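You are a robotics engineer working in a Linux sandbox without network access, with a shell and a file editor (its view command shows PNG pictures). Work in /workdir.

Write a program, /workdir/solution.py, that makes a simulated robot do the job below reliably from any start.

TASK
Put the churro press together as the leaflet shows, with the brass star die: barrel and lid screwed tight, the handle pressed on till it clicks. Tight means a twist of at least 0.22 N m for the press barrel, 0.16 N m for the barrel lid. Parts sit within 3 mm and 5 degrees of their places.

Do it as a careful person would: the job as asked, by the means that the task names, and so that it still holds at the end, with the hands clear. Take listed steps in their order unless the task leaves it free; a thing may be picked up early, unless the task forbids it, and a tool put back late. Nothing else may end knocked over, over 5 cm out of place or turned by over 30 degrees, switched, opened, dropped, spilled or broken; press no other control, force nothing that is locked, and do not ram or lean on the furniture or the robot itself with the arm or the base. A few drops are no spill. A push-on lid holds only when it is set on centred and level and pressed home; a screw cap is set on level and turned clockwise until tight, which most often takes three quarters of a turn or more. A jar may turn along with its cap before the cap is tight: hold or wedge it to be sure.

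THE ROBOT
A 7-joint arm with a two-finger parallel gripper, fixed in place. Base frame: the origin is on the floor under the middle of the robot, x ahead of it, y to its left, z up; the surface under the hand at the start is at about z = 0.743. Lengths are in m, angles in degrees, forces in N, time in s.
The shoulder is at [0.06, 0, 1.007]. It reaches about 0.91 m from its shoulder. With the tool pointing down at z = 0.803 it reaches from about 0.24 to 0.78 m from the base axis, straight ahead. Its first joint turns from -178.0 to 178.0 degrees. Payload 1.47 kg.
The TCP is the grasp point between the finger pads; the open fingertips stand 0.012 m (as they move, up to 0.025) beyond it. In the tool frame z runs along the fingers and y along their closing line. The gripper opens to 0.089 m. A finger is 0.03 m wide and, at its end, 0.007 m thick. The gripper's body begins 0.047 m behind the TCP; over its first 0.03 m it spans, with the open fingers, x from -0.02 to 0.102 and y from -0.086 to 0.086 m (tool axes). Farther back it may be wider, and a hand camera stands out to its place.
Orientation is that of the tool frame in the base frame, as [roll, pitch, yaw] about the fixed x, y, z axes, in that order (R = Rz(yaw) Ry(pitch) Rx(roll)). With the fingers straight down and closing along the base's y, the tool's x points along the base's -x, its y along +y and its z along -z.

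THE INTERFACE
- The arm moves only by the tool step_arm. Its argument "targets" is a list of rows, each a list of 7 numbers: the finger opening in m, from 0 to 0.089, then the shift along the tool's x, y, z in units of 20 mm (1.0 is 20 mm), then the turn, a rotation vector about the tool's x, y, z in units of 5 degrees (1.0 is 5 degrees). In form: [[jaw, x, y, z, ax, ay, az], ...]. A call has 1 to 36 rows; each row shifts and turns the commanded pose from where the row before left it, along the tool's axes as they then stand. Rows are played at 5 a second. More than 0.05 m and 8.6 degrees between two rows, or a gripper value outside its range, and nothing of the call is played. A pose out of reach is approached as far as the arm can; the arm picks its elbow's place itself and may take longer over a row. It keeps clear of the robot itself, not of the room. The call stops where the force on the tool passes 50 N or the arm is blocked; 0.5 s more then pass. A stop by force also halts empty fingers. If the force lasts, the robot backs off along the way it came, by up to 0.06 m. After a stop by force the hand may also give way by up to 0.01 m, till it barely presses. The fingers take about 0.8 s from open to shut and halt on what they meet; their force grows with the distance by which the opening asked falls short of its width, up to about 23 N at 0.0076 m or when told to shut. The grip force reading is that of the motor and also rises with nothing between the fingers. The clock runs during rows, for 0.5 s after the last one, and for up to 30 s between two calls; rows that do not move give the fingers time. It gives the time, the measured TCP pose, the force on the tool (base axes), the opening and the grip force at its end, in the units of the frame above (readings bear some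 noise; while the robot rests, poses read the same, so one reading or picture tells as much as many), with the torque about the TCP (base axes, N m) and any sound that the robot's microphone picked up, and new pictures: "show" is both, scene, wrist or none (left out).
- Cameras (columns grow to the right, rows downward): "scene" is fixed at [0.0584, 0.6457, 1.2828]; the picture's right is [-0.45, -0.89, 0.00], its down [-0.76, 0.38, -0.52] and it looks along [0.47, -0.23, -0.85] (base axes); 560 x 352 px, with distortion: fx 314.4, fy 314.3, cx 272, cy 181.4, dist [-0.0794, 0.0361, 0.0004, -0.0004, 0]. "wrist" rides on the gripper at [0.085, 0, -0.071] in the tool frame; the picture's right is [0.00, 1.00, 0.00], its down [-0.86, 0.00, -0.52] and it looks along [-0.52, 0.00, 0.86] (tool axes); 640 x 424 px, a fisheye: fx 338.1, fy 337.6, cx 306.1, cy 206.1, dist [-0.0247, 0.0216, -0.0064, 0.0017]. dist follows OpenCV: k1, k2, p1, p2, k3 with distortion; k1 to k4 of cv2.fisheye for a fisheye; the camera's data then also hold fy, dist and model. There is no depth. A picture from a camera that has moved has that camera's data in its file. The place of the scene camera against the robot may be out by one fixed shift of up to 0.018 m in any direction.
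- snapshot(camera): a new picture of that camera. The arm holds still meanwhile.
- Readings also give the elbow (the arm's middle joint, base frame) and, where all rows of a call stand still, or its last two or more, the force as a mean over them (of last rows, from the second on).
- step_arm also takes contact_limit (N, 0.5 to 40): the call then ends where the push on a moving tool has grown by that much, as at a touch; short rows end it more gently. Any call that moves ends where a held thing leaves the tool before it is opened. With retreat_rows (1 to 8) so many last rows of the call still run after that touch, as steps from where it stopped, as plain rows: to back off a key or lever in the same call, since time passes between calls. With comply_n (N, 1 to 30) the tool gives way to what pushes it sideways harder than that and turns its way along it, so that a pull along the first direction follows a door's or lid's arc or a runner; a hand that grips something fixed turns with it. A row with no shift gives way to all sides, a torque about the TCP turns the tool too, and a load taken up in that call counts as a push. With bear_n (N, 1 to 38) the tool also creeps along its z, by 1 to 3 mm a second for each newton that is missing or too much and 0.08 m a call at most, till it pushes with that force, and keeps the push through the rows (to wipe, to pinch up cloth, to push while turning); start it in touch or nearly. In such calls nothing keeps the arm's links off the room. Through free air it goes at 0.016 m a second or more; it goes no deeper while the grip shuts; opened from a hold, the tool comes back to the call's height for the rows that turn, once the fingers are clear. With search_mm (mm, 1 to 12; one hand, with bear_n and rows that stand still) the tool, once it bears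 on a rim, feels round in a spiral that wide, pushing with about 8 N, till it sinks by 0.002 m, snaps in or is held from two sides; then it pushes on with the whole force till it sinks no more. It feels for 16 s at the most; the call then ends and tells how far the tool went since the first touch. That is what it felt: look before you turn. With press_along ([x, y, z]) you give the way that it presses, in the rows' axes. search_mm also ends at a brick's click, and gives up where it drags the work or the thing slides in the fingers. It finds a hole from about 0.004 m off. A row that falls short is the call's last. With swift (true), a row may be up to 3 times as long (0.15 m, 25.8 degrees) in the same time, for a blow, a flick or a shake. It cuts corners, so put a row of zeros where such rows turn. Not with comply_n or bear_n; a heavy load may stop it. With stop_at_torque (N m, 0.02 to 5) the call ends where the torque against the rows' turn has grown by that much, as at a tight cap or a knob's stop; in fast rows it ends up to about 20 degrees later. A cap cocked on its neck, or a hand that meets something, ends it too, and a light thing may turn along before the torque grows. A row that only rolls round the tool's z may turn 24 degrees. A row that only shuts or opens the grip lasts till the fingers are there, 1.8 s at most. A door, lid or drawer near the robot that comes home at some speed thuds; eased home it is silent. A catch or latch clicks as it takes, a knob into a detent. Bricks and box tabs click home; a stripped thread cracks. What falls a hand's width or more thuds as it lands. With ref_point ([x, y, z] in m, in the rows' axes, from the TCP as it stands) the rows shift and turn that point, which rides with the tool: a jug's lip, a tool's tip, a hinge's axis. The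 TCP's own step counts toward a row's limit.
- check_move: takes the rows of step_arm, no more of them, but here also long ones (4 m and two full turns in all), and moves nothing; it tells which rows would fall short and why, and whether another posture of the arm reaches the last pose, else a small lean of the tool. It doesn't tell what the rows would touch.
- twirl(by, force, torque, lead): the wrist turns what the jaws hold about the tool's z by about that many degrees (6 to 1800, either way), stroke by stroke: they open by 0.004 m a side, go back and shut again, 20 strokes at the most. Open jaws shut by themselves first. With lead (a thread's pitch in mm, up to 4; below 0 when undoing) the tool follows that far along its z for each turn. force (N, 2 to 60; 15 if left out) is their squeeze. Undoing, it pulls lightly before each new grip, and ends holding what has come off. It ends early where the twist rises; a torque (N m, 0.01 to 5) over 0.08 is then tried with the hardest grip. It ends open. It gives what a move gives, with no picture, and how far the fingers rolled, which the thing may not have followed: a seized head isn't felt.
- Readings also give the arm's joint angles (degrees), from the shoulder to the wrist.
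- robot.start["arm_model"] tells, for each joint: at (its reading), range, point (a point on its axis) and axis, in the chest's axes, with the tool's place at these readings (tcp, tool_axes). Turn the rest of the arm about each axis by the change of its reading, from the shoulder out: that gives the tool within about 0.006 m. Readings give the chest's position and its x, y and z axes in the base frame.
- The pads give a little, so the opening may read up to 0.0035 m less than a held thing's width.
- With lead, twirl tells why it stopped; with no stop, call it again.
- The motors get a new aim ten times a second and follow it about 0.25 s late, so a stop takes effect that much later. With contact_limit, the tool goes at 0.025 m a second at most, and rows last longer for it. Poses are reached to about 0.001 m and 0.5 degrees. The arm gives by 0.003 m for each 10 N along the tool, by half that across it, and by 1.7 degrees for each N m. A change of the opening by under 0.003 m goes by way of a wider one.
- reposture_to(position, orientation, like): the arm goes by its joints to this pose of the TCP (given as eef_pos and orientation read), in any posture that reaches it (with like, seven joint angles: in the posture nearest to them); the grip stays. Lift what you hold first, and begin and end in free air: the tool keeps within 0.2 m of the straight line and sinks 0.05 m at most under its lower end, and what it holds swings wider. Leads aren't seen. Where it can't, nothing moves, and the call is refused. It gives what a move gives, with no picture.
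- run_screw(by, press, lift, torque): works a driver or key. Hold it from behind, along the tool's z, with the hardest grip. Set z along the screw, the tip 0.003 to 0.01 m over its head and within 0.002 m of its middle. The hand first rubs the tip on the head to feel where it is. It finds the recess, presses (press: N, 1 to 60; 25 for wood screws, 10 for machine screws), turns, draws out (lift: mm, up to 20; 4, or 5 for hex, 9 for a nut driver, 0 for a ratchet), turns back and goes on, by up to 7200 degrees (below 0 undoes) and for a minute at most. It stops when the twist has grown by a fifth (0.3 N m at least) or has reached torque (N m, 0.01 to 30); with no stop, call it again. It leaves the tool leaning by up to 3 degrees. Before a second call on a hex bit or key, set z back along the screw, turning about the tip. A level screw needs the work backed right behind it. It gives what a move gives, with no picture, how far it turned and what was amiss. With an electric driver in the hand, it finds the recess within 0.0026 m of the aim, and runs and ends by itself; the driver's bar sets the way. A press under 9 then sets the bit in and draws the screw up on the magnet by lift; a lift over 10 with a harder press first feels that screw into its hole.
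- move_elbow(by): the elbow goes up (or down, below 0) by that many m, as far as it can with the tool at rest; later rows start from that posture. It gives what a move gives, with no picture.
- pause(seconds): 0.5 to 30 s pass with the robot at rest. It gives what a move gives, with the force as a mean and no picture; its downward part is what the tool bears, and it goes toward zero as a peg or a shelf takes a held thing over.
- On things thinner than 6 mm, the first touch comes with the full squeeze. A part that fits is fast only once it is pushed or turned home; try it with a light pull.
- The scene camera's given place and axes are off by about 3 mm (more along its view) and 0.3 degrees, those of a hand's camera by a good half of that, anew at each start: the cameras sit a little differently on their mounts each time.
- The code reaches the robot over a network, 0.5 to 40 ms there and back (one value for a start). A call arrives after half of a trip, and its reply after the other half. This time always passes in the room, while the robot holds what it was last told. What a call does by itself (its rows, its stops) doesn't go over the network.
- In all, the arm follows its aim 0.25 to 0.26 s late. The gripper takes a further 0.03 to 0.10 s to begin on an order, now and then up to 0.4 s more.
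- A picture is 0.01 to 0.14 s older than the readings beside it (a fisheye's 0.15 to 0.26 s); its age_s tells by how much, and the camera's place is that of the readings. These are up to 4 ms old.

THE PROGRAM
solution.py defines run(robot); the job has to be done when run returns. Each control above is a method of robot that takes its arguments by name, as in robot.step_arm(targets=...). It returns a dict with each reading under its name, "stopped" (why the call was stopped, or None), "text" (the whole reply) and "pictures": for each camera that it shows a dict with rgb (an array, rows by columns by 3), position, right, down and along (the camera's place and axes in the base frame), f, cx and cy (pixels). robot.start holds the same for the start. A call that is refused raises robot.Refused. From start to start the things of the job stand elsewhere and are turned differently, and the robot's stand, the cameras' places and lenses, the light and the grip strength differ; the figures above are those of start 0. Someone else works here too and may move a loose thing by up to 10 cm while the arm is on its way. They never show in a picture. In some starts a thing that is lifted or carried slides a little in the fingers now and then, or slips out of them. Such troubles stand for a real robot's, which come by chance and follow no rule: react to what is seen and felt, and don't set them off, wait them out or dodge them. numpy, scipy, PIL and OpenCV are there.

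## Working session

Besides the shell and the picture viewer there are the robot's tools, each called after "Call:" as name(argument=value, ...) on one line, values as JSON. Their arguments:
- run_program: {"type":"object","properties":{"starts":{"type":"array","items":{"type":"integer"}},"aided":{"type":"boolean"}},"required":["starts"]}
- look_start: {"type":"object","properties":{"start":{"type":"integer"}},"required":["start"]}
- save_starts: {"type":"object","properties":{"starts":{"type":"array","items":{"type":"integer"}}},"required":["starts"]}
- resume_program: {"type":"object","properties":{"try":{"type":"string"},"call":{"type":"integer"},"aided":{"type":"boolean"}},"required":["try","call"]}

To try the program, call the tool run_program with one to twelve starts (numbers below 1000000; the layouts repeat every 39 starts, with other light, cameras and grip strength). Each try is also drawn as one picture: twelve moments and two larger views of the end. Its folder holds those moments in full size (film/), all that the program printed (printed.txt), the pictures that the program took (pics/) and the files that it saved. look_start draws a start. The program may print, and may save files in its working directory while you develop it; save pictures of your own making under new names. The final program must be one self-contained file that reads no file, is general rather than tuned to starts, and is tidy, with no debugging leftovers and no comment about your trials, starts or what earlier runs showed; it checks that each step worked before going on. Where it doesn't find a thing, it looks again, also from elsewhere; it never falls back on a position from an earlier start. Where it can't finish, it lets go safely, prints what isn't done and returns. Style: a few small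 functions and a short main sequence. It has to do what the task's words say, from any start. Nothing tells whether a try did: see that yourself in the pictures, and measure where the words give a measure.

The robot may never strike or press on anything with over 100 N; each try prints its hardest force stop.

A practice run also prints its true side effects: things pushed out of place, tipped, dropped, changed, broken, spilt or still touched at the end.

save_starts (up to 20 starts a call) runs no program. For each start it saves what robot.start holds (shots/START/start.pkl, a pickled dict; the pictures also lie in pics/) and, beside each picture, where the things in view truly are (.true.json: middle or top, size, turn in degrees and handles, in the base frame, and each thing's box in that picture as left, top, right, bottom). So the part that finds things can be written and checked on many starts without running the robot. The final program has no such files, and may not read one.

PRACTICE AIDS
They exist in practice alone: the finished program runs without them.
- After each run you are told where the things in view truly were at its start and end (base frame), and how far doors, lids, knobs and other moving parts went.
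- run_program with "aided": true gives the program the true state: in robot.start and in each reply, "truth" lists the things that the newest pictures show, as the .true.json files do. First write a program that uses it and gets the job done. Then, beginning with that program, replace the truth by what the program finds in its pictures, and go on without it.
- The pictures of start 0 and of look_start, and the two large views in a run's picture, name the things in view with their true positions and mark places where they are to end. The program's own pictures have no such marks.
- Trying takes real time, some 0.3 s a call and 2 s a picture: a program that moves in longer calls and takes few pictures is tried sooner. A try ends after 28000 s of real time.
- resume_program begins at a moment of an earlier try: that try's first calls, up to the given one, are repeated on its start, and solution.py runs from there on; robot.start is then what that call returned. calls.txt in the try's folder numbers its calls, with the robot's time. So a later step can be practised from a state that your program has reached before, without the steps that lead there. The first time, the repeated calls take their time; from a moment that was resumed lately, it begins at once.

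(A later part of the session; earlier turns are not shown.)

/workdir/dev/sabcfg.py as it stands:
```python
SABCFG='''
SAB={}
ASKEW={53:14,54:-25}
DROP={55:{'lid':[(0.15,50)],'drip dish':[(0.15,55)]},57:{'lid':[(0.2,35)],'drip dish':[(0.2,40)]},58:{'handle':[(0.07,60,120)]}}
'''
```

Call:
run_program(starts=[115,84,53,54,55,57,58,60,61,62,63,65], aided=true)

```text
start 115: the program ran to its end; ended at 1051 s after 744 calls; force stops 0; side effects: none; picture: runs/030_start115/film.png
truly, at the start (base frame, m): churro press stand middle [0.409, 0.459, 0.776], turned -45.0 degrees; barrel seal middle [0.362, 0.27, 0.749], turned -45.0 degrees; star die middle [0.131, 0.458, 0.759], turned 33.0 degrees; press plunger middle [0.308, 0.685, 0.809], turned -148.0 degrees; drip dish middle [0.254, 0.366, 0.751], turned -137.0 degrees; press barrel middle [0.517, 0.323, 0.798], turned 177.0 degrees; barrel lid middle [0.303, 0.556, 0.754], turned -61.0 degrees; wooden handle middle [0.454, 0.141, 0.753], turned -96.0 degrees; round die middle [0.233, 0.459, 0.763], turned -45.0 degrees
truly, at the end (base frame, m): churro press stand middle [0.409, 0.459, 0.776], turned -45.0 degrees; barrel seal middle [0.428, 0.476, 0.799], turned -46.0 degrees; press barrel middle [0.427, 0.476, 0.856], turned 164.0 degrees; barrel lid middle [0.427, 0.476, 0.915], turned -63.0 degrees; wooden handle middle [0.427, 0.477, 0.948], turned -45.0 degrees; churro press leaflet middle [0.619, 0.64, 0.873], turned -36.0 degrees; round die middle [0.233, 0.459, 0.763], turned -45.0 degrees
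truly, parts that move: brown carton right wall turns from 90 (shut) to 0 (open) degrees: 2 at the start, 2 to 2 on the way, 2 at the end; brown carton right bottom flap turns from 90 (shut) to 0 (open) degrees: -0 at the start, -0 to -0 on the way, -0 at the end; brown carton back bottom flap turns from 90 (shut) to 0 (open) degrees: 0 at the start, 0 to 0 on the way, 0 at the end; brown carton right top flap turns from 90 (shut) to 0 (open) degrees: -0 at the start, -0 to -0 on the way, -0 at the end
Taking stock again: the handle is not where it was
The churro press is put together.

start 84: the program ran to its end; ended at 1264 s after 881 calls; force stops 0; side effects: none; picture: runs/030_start84/film.png
truly, at the start (base frame, m): churro press stand middle [0.529, 0.492, 0.776], turned -32.0 degrees; barrel seal middle [0.522, 0.299, 0.753], turned -51.0 degrees; star die middle [0.212, 0.602, 0.757], turned -171.0 degrees; press plunger middle [0.341, 0.676, 0.809], turned -160.0 degrees; drip dish middle [0.427, 0.336, 0.751], turned -28.0 degrees; press barrel middle [0.355, 0.408, 0.798], turned -125.0 degrees; barrel lid middle [0.576, 0.218, 0.754], turned -68.0 degrees; wooden handle middle [0.397, 0.565, 0.753], turned 56.0 degrees; round die middle [0.339, 0.494, 0.763], turned -45.0 degrees; scourer pack middle [0.165, 0.625, 0.757], turned 48.0 degrees; tablet pack middle [0.098, 0.685, 0.758], turned 43.0 degrees; descaler tub middle [0.245, 0.709, 0.76], turned -39.0 degrees
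truly, at the end (base frame, m): churro press stand middle [0.503, 0.471, 0.776], turned -28.0 degrees; barrel seal middle [0.514, 0.494, 0.799], turned -55.0 degrees; press barrel middle [0.515, 0.493, 0.856], turned -136.0 degrees; barrel lid middle [0.515, 0.493, 0.915], turned -66.0 degrees; wooden handle middle [0.514, 0.494, 0.948], turned -28.0 degrees; round die middle [0.339, 0.494, 0.763], turned -45.0 degrees; churro press leaflet middle [0.675, 0.724, 0.873], turned -54.0 degrees
truly, parts that move: brown carton back bottom flap turns from 90 (shut) to 0 (open) degrees: 0 at the start, 0 to 0 on the way, 0 at the end; brown carton right top flap turns from 90 (shut) to 0 (open) degrees: -0 at the start, -0 to -0 on the way, -0 at the end; brown carton right bottom flap turns from 90 (shut) to 0 (open) degrees: -0 at the start, -0 to -0 on the way, -0 at the end; brown carton right wall turns from 90 (shut) to 0 (open) degrees: 2 at the start, 2 to 2 on the way, 2 at the end
Taking stock again: the star die would not go in
Taking stock again: a move fell short: stopped in row 8: the held thing left the tool; the commanded pose is now the measured one
The churro press is put together.

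start 53: the program ran to its end; ended at 1380 s after 950 calls; force stops 0; side effects: none; picture: runs/030_start53/film.png
truly, at the start (base frame, m): churro press stand middle [0.295, 0.496, 0.776], turned -56.0 degrees; barrel seal middle [0.3, 0.302, 0.753], turned -50.0 degrees; star die middle [0.056, 0.442, 0.759], turned -71.0 degrees; press plunger middle [0.225, 0.635, 0.809], turned -89.0 degrees; drip dish middle [0.165, 0.397, 0.751], turned 111.0 degrees; press barrel middle [0.141, 0.719, 0.797], turned 53.0 degrees; barrel lid middle [0.429, 0.383, 0.754], turned 77.0 degrees; wooden handle middle [0.435, 0.261, 0.753], turned -129.0 degrees; short divider middle [0.693, 0.182, 0.77], turned 45.0 degrees; short divider middle [0.718, 0.157, 0.77], turned 45.0 degrees; short divider middle [0.744, 0.132, 0.77], turned 45.0 degrees; churro press leaflet middle [0.484, 0.691, 0.873], turned -43.0 degrees
truly, at the end (base frame, m): churro press stand middle [0.296, 0.496, 0.776], turned -57.0 degrees; barrel seal middle [0.316, 0.509, 0.799], turned -51.0 degrees; drip dish middle [0.318, 0.509, 0.763], turned -24.0 degrees; press barrel middle [0.317, 0.509, 0.856], turned 35.0 degrees; barrel lid middle [0.317, 0.509, 0.915], turned 76.0 degrees; wooden handle middle [0.317, 0.509, 0.948], turned 122.0 degrees; round die middle [0.127, 0.494, 0.763], turned -45.0 degrees; churro press leaflet middle [0.484, 0.691, 0.873], turned -43.0 degrees
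truly, parts that move: brown carton right bottom flap turns from 90 (shut) to 0 (open) degrees: -0 at the start, -0 to -0 on the way, -0 at the end; brown carton right wall turns from 90 (shut) to 0 (open) degrees: 2 at the start, 2 to 2 on the way, 2 at the end; brown carton right top flap turns from 90 (shut) to 0 (open) degrees: -0 at the start, -0 to -0 on the way, -0 at the end
Taking stock again: a move fell short: stopped in row 13: the held thing left the tool; the commanded pose is now the measured one
Taking stock again: the star die is not where it was
Taking stock again: a move fell short: stopped in row 26: the held thing left the tool; the commanded pose is now the measured one
Taking stock again: the handle has to be stood up first
The churro press is put together.

start 54: the program ran to its end; ended at 1083 s after 734 calls; force stops 0; side effects: none; picture: runs/030_start54/film.png
truly, at the start (base frame, m): churro press stand middle [0.389, 0.371, 0.776], turned -36.0 degrees; barrel seal middle [0.487, 0.257, 0.753], turned -45.0 degrees; star die middle [0.303, 0.651, 0.759], turned 169.0 degrees; press plunger middle [0.642, 0.376, 0.809], turned -58.0 degrees; drip dish middle [0.53, 0.167, 0.751], turned 83.0 degrees; press barrel middle [0.424, 0.594, 0.798], turned -126.0 degrees; barrel lid middle [0.539, 0.488, 0.754], turned 73.0 degrees; wooden handle middle [0.557, 0.324, 0.753], turned -106.0 degrees; round die middle [0.303, 0.459, 0.763], turned -45.0 degrees
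truly, at the end (base frame, m): churro press stand middle [0.389, 0.371, 0.776], turned -37.0 degrees; barrel seal middle [0.404, 0.39, 0.799], turned -47.0 degrees; drip dish middle [0.405, 0.391, 0.763], turned 131.0 degrees; press barrel middle [0.404, 0.39, 0.856], turned -139.0 degrees; barrel lid middle [0.404, 0.39, 0.915], turned 72.0 degrees; wooden handle middle [0.404, 0.39, 0.948], turned -36.0 degrees; round die middle [0.303, 0.459, 0.763], turned -45.0 degrees; churro press leaflet middle [0.671, 0.665, 0.873], turned -50.0 degrees
truly, parts that move: brown carton right top flap turns from 90 (shut) to 0 (open) degrees: -0 at the start, -0 to -0 on the way, -0 at the end; brown carton right wall turns from 90 (shut) to 0 (open) degrees: 2 at the start, 2 to 2 on the way, 2 at the end; brown carton right bottom flap turns from 90 (shut) to 0 (open) degrees: -0 at the start, -0 to -0 on the way, -0 at the end
Taking stock again: the barrel is not where it was
The churro press is put together.

start 55: the program ran to its end; ended at 2068 s after 1309 calls; force stops 0; side effects: none; picture: runs/030_start55/film.png
truly, at the start (base frame, m): churro press stand middle [0.32, 0.481, 0.776], turned -55.0 degrees; barrel seal middle [0.437, 0.195, 0.745], turned -53.0 degrees; star die middle [0.326, 0.303, 0.759], turned -129.0 degrees; press plunger middle [0.225, 0.618, 0.809], turned -37.0 degrees; drip dish middle [0.138, 0.345, 0.751], turned -17.0 degrees; press barrel middle [0.09, 0.429, 0.798], turned -107.0 degrees; barrel lid middle [0.48, 0.377, 0.754], turned 150.0 degrees; wooden handle middle [0.493, 0.252, 0.753], turned 134.0 degrees; round die middle [0.197, 0.424, 0.763], turned -45.0 degrees; scourer pack middle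 [0.024, 0.554, 0.757], turned 48.0 degrees; descaler tub middle [0.103, 0.638, 0.76], turned -39.0 degrees; tablet pack middle [-0.043, 0.614, 0.758], turned 43.0 degrees
truly, at the end (base frame, m): churro press stand middle [0.32, 0.481, 0.776], turned -56.0 degrees; barrel seal middle [0.341, 0.495, 0.799], turned -55.0 degrees; press barrel middle [0.341, 0.496, 0.856], turned -119.0 degrees; barrel lid middle [0.341, 0.496, 0.915], turned -39.0 degrees; wooden handle middle [0.341, 0.496, 0.948], turned 125.0 degrees; round die middle [0.197, 0.424, 0.763], turned -45.0 degrees; churro press leaflet middle [0.535, 0.663, 0.873], turned -37.0 degrees; descaler tub middle [0.103, 0.638, 0.76], turned -39.0 degrees; scourer pack middle [0.024, 0.554, 0.757], turned 48.0 degrees
truly, parts that move: brown carton right bottom flap turns from 90 (shut) to 0 (open) degrees: -0 at the start, -0 to -0 on the way, -0 at the end; brown carton right wall turns from 90 (shut) to 0 (open) degrees: 2 at the start, 2 to 2 on the way, 2 at the end; brown carton right top flap turns from 90 (shut) to 0 (open) degrees: -0 at the start, -0 to -0 on the way, -0 at the end
Taking stock again: let go
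Taking stock again: the lid has to be stood up first
Taking stock again: the lid is not where it was
Taking stock again: the lid is not where it was
Taking stock again: the lid is not where it was
Taking stock again: the lid is not where it was
Taking stock again: the lid is not where it was
Taking stock again: the lid is not where it was
Taking stock again: the lid is not where it was
Taking stock again: the lid is not where it was
Taking stock again: the lid is not where it was
Taking stock again: the lid is not where it was
Taking stock again: let go
The churro press is put together.

start 57: the program ran to its end; ended at 1273 s after 833 calls; force stops 0; side effects: none; picture: runs/030_start57/film.png
truly, at the start (base frame, m): churro press stand middle [0.386, 0.467, 0.776], turned -72.0 degrees; barrel seal middle [0.357, 0.26, 0.751], turned -71.0 degrees; star die middle [0.074, 0.435, 0.759], turned 38.0 degrees; press plunger middle [0.171, 0.568, 0.809], turned 121.0 degrees; drip dish middle [0.451, 0.303, 0.751], turned 114.0 degrees; press barrel middle [0.267, 0.593, 0.798], turned -31.0 degrees; barrel lid middle [0.257, 0.36, 0.754], turned -35.0 degrees; wooden handle middle [0.6, 0.292, 0.753], turned -76.0 degrees; round die middle [0.197, 0.424, 0.763], turned -45.0 degrees; churro press leaflet middle [0.578, 0.596, 0.873], turned -42.0 degrees
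truly, at the end (base frame, m): churro press stand middle [0.385, 0.467, 0.776], turned -73.0 degrees; barrel seal middle [0.41, 0.475, 0.799], turned -70.0 degrees; drip dish middle [0.41, 0.474, 0.763], turned -111.0 degrees; press barrel middle [0.409, 0.474, 0.856], turned -42.0 degrees; barrel lid middle [0.409, 0.474, 0.915], turned -139.0 degrees; wooden handle middle [0.41, 0.475, 0.948], turned -73.0 degrees; churro press leaflet middle [0.578, 0.596, 0.873], turned -42.0 degrees; round die middle [0.197, 0.424, 0.763], turned -45.0 degrees
truly, parts that move: brown carton right wall turns from 90 (shut) to 0 (open) degrees: 2 at the start, 2 to 2 on the way, 2 at the end; brown carton back wall turns from 90 (shut) to 0 (open) degrees: 178 at the start, 178 to 178 on the way, 178 at the end; brown carton right bottom flap turns from 90 (shut) to 0 (open) degrees: -0 at the start, -0 to -0 on the way, -0 at the end; brown carton back bottom flap turns from 90 (shut) to 0 (open) degrees: 0 at the start, 0 to 0 on the way, 0 at the end; brown carton right top flap turns from 90 (shut) to 0 (open) degrees: -0 at the start, -0 to -0 on the way, -0 at the end
Taking stock again: let go
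Taking stock again: the press is not where it was
Taking stock again: let go
The churro press is put together.

start 58: the program ran to its end; ended at 1140 s after 756 calls; force stops 0; side effects: none; picture: runs/030_start58/film.png
truly, at the start (base frame, m): churro press stand middle [0.517, 0.183, 0.776], turned -106.0 degrees; barrel seal middle [0.378, 0.03, 0.75], turned -95.0 degrees; star die middle [0.555, 0.337, 0.759], turned 11.0 degrees; press plunger middle [0.306, 0.226, 0.809], turned 7.0 degrees; drip dish middle [0.548, 0.033, 0.751], turned 67.0 degrees; press barrel middle [0.333, 0.143, 0.798], turned 166.0 degrees; barrel lid middle [0.572, -0.096, 0.754], turned -46.0 degrees; wooden handle middle [0.468, -0.031, 0.753], turned -102.0 degrees; short divider middle [0.569, -0.361, 0.77], turned 0.0 degrees; short divider middle [0.569, -0.397, 0.77], turned 0.0 degrees; short divider middle [0.569, -0.433, 0.77], turned 0.0 degrees
truly, at the end (base frame, m): churro press stand middle [0.517, 0.183, 0.776], turned -107.0 degrees; barrel seal middle [0.54, 0.176, 0.799], turned -93.0 degrees; drip dish middle [0.541, 0.175, 0.763], turned -42.0 degrees; press barrel middle [0.54, 0.176, 0.856], turned 156.0 degrees; barrel lid middle [0.54, 0.176, 0.915], turned -45.0 degrees; wooden handle middle [0.54, 0.176, 0.948], turned 74.0 degrees; churro press leaflet middle [0.779, 0.119, 0.873], turned -96.0 degrees; round die middle [0.389, 0.26, 0.763], turned -90.0 degrees; descaler tub middle [0.474, 0.478, 0.76], turned -84.0 degrees
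truly, parts that move: brown carton right top flap turns from 90 (shut) to 0 (open) degrees: -0 at the start, -0 to -0 on the way, -0 at the end
Taking stock again: let go
Taking stock again: the handle has to be stood up first
The churro press is put together.

start 60: the program ran to its end; ended at 932 s after 693 calls; force stops 0; side effects: none; picture: runs/030_start60/film.png
truly, at the start (base frame, m): churro press stand middle [0.427, 0.522, 0.776], turned 48.0 degrees; barrel seal middle [0.376, 0.383, 0.745], turned -49.0 degrees; star die middle [0.182, 0.628, 0.759], turned 169.0 degrees; press plunger middle [0.245, 0.697, 0.809], turned -105.0 degrees; drip dish middle [0.192, 0.437, 0.751], turned -82.0 degrees; press barrel middle [0.279, 0.571, 0.798], turned -34.0 degrees; barrel lid middle [0.472, 0.33, 0.754], turned 75.0 degrees; wooden handle middle [0.402, 0.263, 0.753], turned 117.0 degrees; round die middle [0.162, 0.53, 0.763], turned -45.0 degrees
truly, at the end (base frame, m): churro press stand middle [0.427, 0.522, 0.776], turned 48.0 degrees; barrel seal middle [0.408, 0.539, 0.799], turned -48.0 degrees; press barrel middle [0.409, 0.539, 0.856], turned -44.0 degrees; barrel lid middle [0.409, 0.539, 0.915], turned 78.0 degrees; wooden handle middle [0.409, 0.539, 0.948], turned -132.0 degrees; churro press leaflet middle [0.545, 0.706, 0.873], turned -44.0 degrees; round die middle [0.162, 0.53, 0.763], turned -45.0 degrees
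truly, parts that move: brown carton right wall turns from 90 (shut) to 0 (open) degrees: 2 at the start, 2 to 2 on the way, 2 at the end; brown carton right top flap turns from 90 (shut) to 0 (open) degrees: -0 at the start, -0 to -0 on the way, -0 at the end
The churro press is put together.

start 61: the program ran to its end; ended at 933 s after 657 calls; force stops 0; side effects: none; picture: runs/030_start61/film.png
truly, at the start (base frame, m): churro press stand middle [0.309, 0.491, 0.776], turned -40.0 degrees; barrel seal middle [0.314, 0.255, 0.749], turned -50.0 degrees; star die middle [0.209, 0.559, 0.759], turned 44.0 degrees; press plunger middle [-0.006, 0.521, 0.809], turned 127.0 degrees; drip dish middle [0.508, 0.379, 0.751], turned -104.0 degrees; press barrel middle [0.215, 0.696, 0.798], turned -72.0 degrees; barrel lid middle [0.169, 0.383, 0.754], turned -19.0 degrees; wooden handle middle [0.392, 0.387, 0.753], turned -129.0 degrees; round die middle [0.127, 0.494, 0.763], turned -45.0 degrees
truly, at the end (base frame, m): churro press stand middle [0.309, 0.491, 0.776], turned -40.0 degrees; barrel seal middle [0.325, 0.509, 0.799], turned -55.0 degrees; drip dish middle [0.326, 0.51, 0.763], turned -16.0 degrees; press barrel middle [0.325, 0.51, 0.856], turned -79.0 degrees; barrel lid middle [0.325, 0.51, 0.915], turned -11.0 degrees; wooden handle middle [0.325, 0.509, 0.948], turned -39.0 degrees; churro press leaflet middle [0.44, 0.71, 0.873], turned -44.0 degrees; round die middle [0.127, 0.494, 0.763], turned -45.0 degrees
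truly, parts that move: brown carton right top flap turns from 90 (shut) to 0 (open) degrees: -0 at the start, -0 to -0 on the way, -0 at the end; brown carton back top flap turns from 90 (shut) to 0 (open) degrees: 0 at the start, 0 to 0 on the way, 0 at the end; brown carton right bottom flap turns from 90 (shut) to 0 (open) degrees: -0 at the start, -0 to -0 on the way, -0 at the end; brown carton back bottom flap turns from 90 (shut) to 0 (open) degrees: 0 at the start, 0 to 0 on the way, 0 at the end; brown carton right wall turns from 90 (shut) to 0 (open) degrees: 2 at the start, 2 to 2 on the way, 2 at the end
Taking stock again: a move fell short: None
The churro press is put together.

start 62: the program ran to its end; ended at 1199 s after 810 calls; force stops 0; side effects: none; picture: runs/030_start62/film.png
truly, at the start (base frame, m): churro press stand middle [0.42, 0.503, 0.776], turned 29.0 degrees; barrel seal middle [0.4, 0.259, 0.753], turned -30.0 degrees; star die middle [0.125, 0.469, 0.759], turned 134.0 degrees; press plunger middle [0.263, 0.587, 0.809], turned -36.0 degrees; drip dish middle [0.21, 0.344, 0.751], turned -93.0 degrees; press barrel middle [0.27, 0.706, 0.797], turned 178.0 degrees; barrel lid middle [0.552, 0.306, 0.754], turned 86.0 degrees; wooden handle middle [0.289, 0.302, 0.753], turned 26.0 degrees; round die middle [0.233, 0.459, 0.763], turned -45.0 degrees; scourer pack middle [0.059, 0.59, 0.757], turned 48.0 degrees; descaler tub middle [0.139, 0.673, 0.76], turned -39.0 degrees
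truly, at the end (base frame, m): churro press stand middle [0.42, 0.503, 0.776], turned 28.0 degrees; barrel seal middle [0.407, 0.525, 0.799], turned -28.0 degrees; drip dish middle [0.407, 0.526, 0.763], turned -135.0 degrees; press barrel middle [0.408, 0.525, 0.856], turned 169.0 degrees; barrel lid middle [0.408, 0.525, 0.915], turned 88.0 degrees; wooden handle middle [0.408, 0.525, 0.948], turned 29.0 degrees; churro press leaflet middle [0.608, 0.659, 0.873], turned -35.0 degrees; round die middle [0.233, 0.459, 0.763], turned -45.0 degrees; descaler tub middle [0.139, 0.673, 0.76], turned -39.0 degrees
truly, parts that move: brown carton back bottom flap turns from 90 (shut) to 0 (open) degrees: 0 at the start, 0 to 0 on the way, 0 at the end; brown carton right bottom flap turns from 90 (shut) to 0 (open) degrees: -0 at the start, -0 to -0 on the way, -0 at the end; brown carton right wall turns from 90 (shut) to 0 (open) degrees: 2 at the start, 2 to 2 on the way, 2 at the end; brown carton back wall turns from 90 (shut) to 0 (open) degrees: 178 at the start, 178 to 178 on the way, 178 at the end; brown carton right top flap turns from 90 (shut) to 0 (open) degrees: -0 at the start, -0 to -0 on the way, -0 at the end
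Taking stock again: a move fell short: stopped in row 8: the held thing left the tool; the commanded pose is now the measured one
Taking stock again: the star die is not where it was
Taking stock again: a move fell short: stopped in row 7: the held thing left the tool; the commanded pose is now the measured one
The churro press is put together.

start 63: the program ran to its end; ended at 903 s after 658 calls; force stops 0; side effects: none; picture: runs/030_start63/film.png
truly, at the start (base frame, m): churro press stand middle [0.309, 0.494, 0.776], turned -53.0 degrees; barrel seal middle [0.375, 0.278, 0.745], turned -44.0 degrees; star die middle [0.223, 0.635, 0.759], turned -126.0 degrees; press plunger middle [0.115, 0.624, 0.809], turned 88.0 degrees; drip dish middle [0.155, 0.388, 0.751], turned -127.0 degrees; press barrel middle [-0.003, 0.568, 0.798], turned 152.0 degrees; barrel lid middle [0.439, 0.404, 0.754], turned -38.0 degrees; wooden handle middle [0.523, 0.391, 0.753], turned -125.0 degrees; short divider middle [0.693, 0.182, 0.77], turned 45.0 degrees; round die middle [0.127, 0.494, 0.763], turned -45.0 degrees
truly, at the end (base frame, m): churro press stand middle [0.309, 0.494, 0.776], turned -53.0 degrees; barrel seal middle [0.33, 0.508, 0.799], turned -43.0 degrees; press barrel middle [0.329, 0.509, 0.856], turned 141.0 degrees; barrel lid middle [0.329, 0.509, 0.915], turned -32.0 degrees; wooden handle middle [0.329, 0.509, 0.948], turned -53.0 degrees; round die middle [0.127, 0.494, 0.763], turned -45.0 degrees; churro press leaflet middle [0.512, 0.692, 0.873], turned -39.0 degrees
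truly, parts that move: brown carton right top flap turns from 90 (shut) to 0 (open) degrees: -0 at the start, -0 to -0 on the way, -0 at the end; brown carton right wall turns from 90 (shut) to 0 (open) degrees: 2 at the start, 2 to 2 on the way, 2 at the end; brown carton right bottom flap turns from 90 (shut) to 0 (open) degrees: -0 at the start, -0 to -0 on the way, -0 at the end; brown carton back bottom flap turns from 90 (shut) to 0 (open) degrees: 0 at the start, 0 to 0 on the way, 0 at the end
The churro press is put together.

start 65: the program ran to its end; ended at 1237 s after 973 calls; force stops 0; side effects: none; picture: runs/030_start65/film.png
truly, at the start (base frame, m): churro press stand middle [0.499, 0.439, 0.776], turned 56.0 degrees; barrel seal middle [0.433, 0.228, 0.753], turned -24.0 degrees; star die middle [0.299, 0.669, 0.756], turned -160.0 degrees; press plunger middle [0.207, 0.576, 0.808], turned 19.0 degrees; drip dish middle [0.54, 0.189, 0.751], turned -3.0 degrees; press barrel middle [0.401, 0.571, 0.798], turned 93.0 degrees; barrel lid middle [0.615, 0.34, 0.754], turned -70.0 degrees; wooden handle middle [0.255, 0.327, 0.753], turned 88.0 degrees; scourer pack middle [0.095, 0.554, 0.757], turned 48.0 degrees; tablet pack middle [0.028, 0.614, 0.758], turned 43.0 degrees; descaler tub middle [0.174, 0.638, 0.76], turned -39.0 degrees; round die middle [0.268, 0.424, 0.763], turned -45.0 degrees; test strip pack middle [0.112, 0.699, 0.752], turned 46.0 degrees; rinse aid bottle middle [0.187, 0.767, 0.773], turned -41.0 degrees; brown carton right bottom flap middle [-0.075, 0.731, 0.744], turned to -0.0 degrees (shut 90.0, open 0.0); brown carton right wall middle [-0.015, 0.791, 0.744], turned to 2.0 degrees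 (shut 90.0, open 0.0)
truly, at the end (base frame, m): churro press stand middle [0.499, 0.438, 0.776], turned 54.0 degrees; barrel seal middle [0.478, 0.453, 0.799], turned -25.0 degrees; drip dish middle [0.478, 0.454, 0.763], turned -69.0 degrees; press barrel middle [0.479, 0.453, 0.856], turned 81.0 degrees; barrel lid middle [0.479, 0.453, 0.915], turned -65.0 degrees; wooden handle middle [0.478, 0.453, 0.948], turned 54.0 degrees; churro press leaflet middle [0.608, 0.646, 0.873], turned -47.0 degrees; round die middle [0.268, 0.424, 0.763], turned -45.0 degrees
truly, parts that move: brown carton right bottom flap turns from 90 (shut) to 0 (open) degrees: -0 at the start, -0 to -0 on the way, -0 at the end; brown carton right wall turns from 90 (shut) to 0 (open) degrees: 2 at the start, 2 to 2 on the way, 2 at the end; brown carton back top flap turns from 90 (shut) to 0 (open) degrees: 0 at the start, 0 to 0 on the way, 0 at the end; brown carton right top flap turns from 90 (shut) to 0 (open) degrees: -0 at the start, -0 to -0 on the way, -0 at the end; brown carton back wall turns from 90 (shut) to 0 (open) degrees: 178 at the start, 178 to 178 on the way, 178 at the end
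Taking stock again: a move fell short: stopped in row 11: the held thing left the tool; the commanded pose is now the measured one
The churro press is put together.
```

```bash
cd /workdir; ls; cat build.sh; wc -l src/*; ls runs | tail -20; cat tmp/sum.sh
```

```text
build.sh
dev
pics
runs
shots
solution.py
src
start0
tmp
#!/bin/bash
cd /workdir
if [ "$1" = final ]; then cat src/*.py | grep -v '^ *note(' > solution.py; elif [ "$1" = sab ]; then cat src/*.py dev/wrap.py dev/sabcfg.py dev/sab.py > solution.py; else cat src/*.py dev/wrap.py > solution.py; fi
python -c "import ast;ast.parse(open('/workdir/solution.py').read())" && wc -l solution.py
  152 src/a1_head.py
   95 src/a2_shapes.py
  114 src/a3_parts.py
  117 src/b_arm.py
  169 src/c_view.py
  147 src/d_survey.py
  329 src/e_plan.py
  505 src/f_act.py
 1628 total
029_start44
029_start45
029_start46
029_start47
029_start51
029_start52
029_start66
029_start74
030_start115
030_start53
030_start54
030_start55
030_start57
030_start58
030_start60
030_start61
030_start62
030_start63
030_start65
030_start84
#!/bin/bash
# brief of a batch
for d in /workdir/runs/$1_*; do echo "== $(basename $d) $(tail -1 $d/notes.txt | cut -c1-40)"; grep -E "${2:-TROUBLE|STOP|SHORT|barred|route|ELBOW|CRASH|Error|check:|searched|reposture|heard [^s]}" $d/notes.txt | cut -c1-${3:-170} | head -${4:-14}; done
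```

```bash
cd /workdir; cat src/a1_head* src/b_arm*
```

```text
"""Puts the churro press together: seal, star die, barrel, plunger, lid, handle and drip dish."""
from contextlib import suppress
from copy import copy
from dataclasses import dataclass, replace
from functools import partial
from itertools import combinations, product

import cv2
import numpy as np
from scipy import ndimage
from scipy.spatial.transform import Rotation

UP = np.array([0.0, 0.0, 1.0])
SHOULDER = np.array([0.06, 0.0, 1.007])
TABLE = 0.743
OPEN = 0.089
ATTEMPTS = 24


class Trouble(Exception):
    """A step did not go as planned."""


# ---------------------------------------------------------------- geometry

def unit(v):
    return v / (np.linalg.norm(v, axis=-1, keepdims=True) + 1e-12)


def level(angle):
    """Horizontal unit vector(s) at an angle (degrees) from the base's x."""
    a = np.radians(angle)
    return np.stack([np.cos(a), np.sin(a), np.zeros_like(a)], -1)


def heading(v):
    return np.degrees(np.arctan2(v[..., 1], v[..., 0]))


def wrap(angle):
    return (angle + 180) % 360 - 180


def angle_between(a, b):
    return np.degrees(np.arccos(np.clip(np.sum(a * b, -1), -1, 1)))


def turn(vector):
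    """Rotation matrix of a rotation vector in degrees."""
    return Rotation.from_rotvec(vector, degrees=True).as_matrix()


def turn_between(a, b):
    """The angle between two sets of axes."""
    return np.degrees(np.arccos(np.clip((np.sum(a * b, (-2, -1)) - 1) / 2, -1, 1)))


def swing(a, b):
    """The shortest rotation that takes direction a to direction b."""
    return turn(unit(np.cross(a, b)) * angle_between(a, b)[..., None])


def hand_axes(yaw, along=-UP):
    """Tool axes with the camera side toward yaw, then leant so that the fingers point along."""
    return swing(-UP, along) @ turn(np.multiply.outer(yaw, UP)) @ np.diag([1.0, -1.0, -1.0])


def hand_yaw(R):
    return heading((swing(R[:, 2], -UP) @ R)[:, 0])


def fingertip(width):
    """How far the fingertips stand beyond the TCP at an opening."""
    return np.sqrt(0.055 ** 2 - (0.035465 - (OPEN - width) / 2) ** 2) - 0.030039


@dataclass
class Pose:
    p: np.ndarray
    R: np.ndarray

    @property
    def axis(self):
        return self.R[..., 2]

    def __matmul__(self, other):
        return Pose(self.p + (self.R @ other.p[..., None])[..., 0], self.R @ other.R)

    def __getitem__(self, index):
        return Pose(self.p[index], self.R[index])

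    def inverse(self):
        back = np.swapaxes(self.R, -1, -2)
        return Pose(-(back @ self.p[..., None])[..., 0], back)

    def shifted(self, by):
        return Pose(self.p + by, self.R)

    def carry(self, points):
        """Points of this frame in the base frame."""
        return points @ np.swapaxes(self.R, -1, -2) + self.p[..., None, :]

    def local(self, points):
        return (points - self.p) @ self.R


def stack(poses):
    return Pose(np.array([pose.p for pose in poses]), np.array([pose.R for pose in poses]))


def backed(hand, by):
    return hand.shifted(-by * hand.axis)


def posture(hand):
    """With the elbow up: the wrist centre, the forearm's direction and the last joint's angle."""
    z = hand.axis
    forearm = unit(unit((hand.p - SHOULDER) * [1, 1, 0]) - 0.6 * UP)
    for _ in range(3):
        offset = unit(forearm - z * np.sum(forearm * z, -1, keepdims=True))
        wrist = hand.p - 0.247 * z - 0.076 * offset
        span = np.linalg.norm(wrist - SHOULDER, axis=-1)
        bend = np.arccos(np.clip((span ** 2 + 0.351 ** 2 - 0.298 ** 2) / (2 * span * 0.351), -1, 1))
        slope = np.arcsin((wrist[..., 2] - SHOULDER[2]) / span) - bend - 0.22
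        forearm = level(heading(wrist - SHOULDER)) * np.cos(slope)[..., None] + UP * np.sin(slope)[..., None]
    x = hand.R[..., 0]
    roll = np.degrees(np.arctan2(np.sum(np.cross(offset, x) * z, -1), np.sum(offset * x, -1)))
    return wrist, forearm, roll


def cramp(hand):
    """By how many degrees the wrist comes too near to being straight, or is bent backward."""
    forearm, side = posture(hand)[1], unit(np.cross(UP, hand.p - SHOULDER))
    inward, aside = (90 - angle_between(hand.axis, way) for way in (np.cross(side, forearm), side))
    return (24 - np.hypot(inward.clip(0), aside)).clip(0) + (-inward).clip(0)


def stretch(hand):
    """How far the arm would have to stretch past its comfortable range; below 0: fold past it."""
    arm = posture(hand)[0] - SHOULDER
    return (np.linalg.norm(arm, axis=-1) - 0.63).clip(0) - (0.14 - np.hypot(arm[..., 0], arm[..., 1])).clip(0)


def reachable(hand):
    return (np.abs(stretch(hand)) < 0.01) & (np.abs(posture(hand)[2]) < 150)


def within_reach(hand):
    """The pose, drawn toward a comfortable distance from the robot."""
    for _ in range(4):
        hand = hand.shifted(-stretch(hand) * level(heading(hand.p - SHOULDER)))
    return hand


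# ---------------------------------------------------------------- the arm

class Arm:
    """Moves the hand to poses in the base frame and keeps the newest readings."""

    def __init__(self, robot):
        self.robot, self.jaw, self.gain, self.sounds = robot, OPEN, np.ones(3), []
        self.calibrated = False
        self.read(robot.start)
        self.mount = self.pose.inverse() @ camera_pose(robot.start['pictures']['wrist'])

    def read(self, reply):
        R = Rotation.from_euler('xyz', reply['orientation'], degrees=True).as_matrix()
        self.pose = Pose(np.array(reply['eef_pos'], float), R)
        self.width, self.joints = reply['width'], reply['joint angles']
        self.torque, self.stopped = np.array(reply['ft_torque']), reply['stopped']
        note(None, setattr(self, 'force', np.array(reply['wrist_force'])))
        self.sounds += [str(reply['heard'])] if reply.get('heard') else []
        return not self.stopped

    @property
    def holding(self):
        return self.jaw == 0 and self.width > 0.004

    def path(self, goals, step=0.04, twist=8.0):
        """Poses through the goals; the hand turns the way that keeps its last joint in range."""
        def between(count):
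            t = np.arange(count + 1) / count
            along = unit(first.axis + np.outer(t, goal.axis - first.axis))
            return Pose(first.p + np.outer(t, goal.p - first.p), hand_axes(first_yaw + t * (yaw - first_yaw), along))

        poses, first = [], self.pose
        free_yaw = heading(first.p - SHOULDER) - self.joints[6]
        yaw = free_yaw + wrap(hand_yaw(first.R) - free_yaw)
        for goal, step in zip(goals, np.broadcast_to(step, len(goals))):
            first_yaw, free_yaw = yaw, heading(goal.p - SHOULDER) - posture(goal)[2]
            yaw += wrap(hand_yaw(goal.R) - yaw)
            if abs(yaw - free_yaw) > 180 and abs(yaw - first_yaw) > 20:
                yaw = free_yaw + wrap(yaw - free_yaw)
            rough = between(10).R
            angle = 10.5 * turn_between(rough[:-1], rough[1:]).max()
            poses += list(between(int(max(np.linalg.norm(goal.p - first.p) / step, angle / twist)) + 1)[1:])
            first = goal
        return poses

    def rows(self, goals, step, twist):
        poses = stack([self.pose, *self.path(goals, step, twist)])
        steps = poses[:-1].inverse() @ poses[1:]
        spins = Rotation.from_matrix(steps.R).as_rotvec(degrees=True)
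        return np.column_stack([np.full(len(spins), self.jaw), steps.p / 0.02, spins / 5]).tolist()

    def can_follow(self, goals):
        return not self.robot.check_move(targets=self.rows(goals, 0.15, 24)[:36])['stopped']

    def move(self, *goals, step=0.04, twist=8.0, **options):
        """True if the hand got to the last goal without a stop."""
        rows = self.rows(goals, step, twist)
        rows += [[self.jaw] + [0.0] * 6] * (len(rows) > 3 and not options)
        return all(self.read(self.robot.step_arm(targets=rows[first:first + 36], **options))
                   for first in range(0, len(rows), 36))

    def go(self, *goals, **options):
        if not self.move(*goals, **options) or np.linalg.norm(goals[-1].p - self.pose.p) > 0.015:
            raise Trouble(f'a move fell short: {self.stopped}')

    def lift_elbow(self):
        if abs(np.prod(np.sin(np.radians(self.joints[1:3])))) > 0.35:
            self.read(self.robot.move_elbow(by=0.3))

    def unwind(self):
        """Brings the elbow back over the arm if it has swung far aside; the hand has to be high and clear."""
        if abs(self.joints[2]) > 60:
            bearing = heading(self.pose.p - SHOULDER)
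            self.read(self.robot.reposture_to(
                position=[*(SHOULDER + 0.35 * level(bearing))[:2], 1.15], orientation=[180.0, 0.0, float(bearing)],
                like=[float(bearing), -15.0, 0.0, 100.0, 0.0, 95.0, 0.0]))

    def settle(self, goal, point=(0, 0, 0)):
        """Moves to a near goal and trims away what the joints' friction leaves at a point of the tool."""
        self.go(goal, step=0.02, twist=5)
        for _ in range(7):
            error = goal.p - self.pose.p + (goal.R - self.pose.R) @ point
            spin = Rotation.from_matrix(goal.R @ self.pose.R.T).as_rotvec(degrees=True)
            if np.linalg.norm(error * [1, 1, 0.6]) < 0.0003 and np.linalg.norm(spin) < 0.5:
                break
            R = turn(0.6 * spin * (np.linalg.norm(spin) > 0.3)) @ self.pose.R
            self.go(Pose(self.pose.p + 0.6 * error - (R - self.pose.R) @ point, R))

    def feel(self, by, limit=4.0, step=0.003):
        """Moves slowly until the hand meets something; True if it did."""
        return not self.move(self.pose.shifted(by), step=step, contact_limit=limit)

    def still(self, count=1, **options):
        return self.read(self.robot.step_arm(targets=[[self.jaw] + [0.0] * 6] * count, **options))

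    def twist(self, count=4):
        """The mean torque about the vertical over so many readings."""
        total = 0.0
        for _ in range(count):
            self.still()
            total += self.torque[2] / count
        return total

    def grip(self, width):
        self.jaw = float(min(width, OPEN))
        self.still()

    def twirl(self, **how):
        self.read(self.robot.twirl(**how))
        self.jaw = float(min(self.width, OPEN))

    def look(self):
        self.still()
        picture = self.robot.snapshot(camera='wrist')['pictures']['wrist']
        return View(picture, self.pose, self.mount, self.width, self.gain)
```

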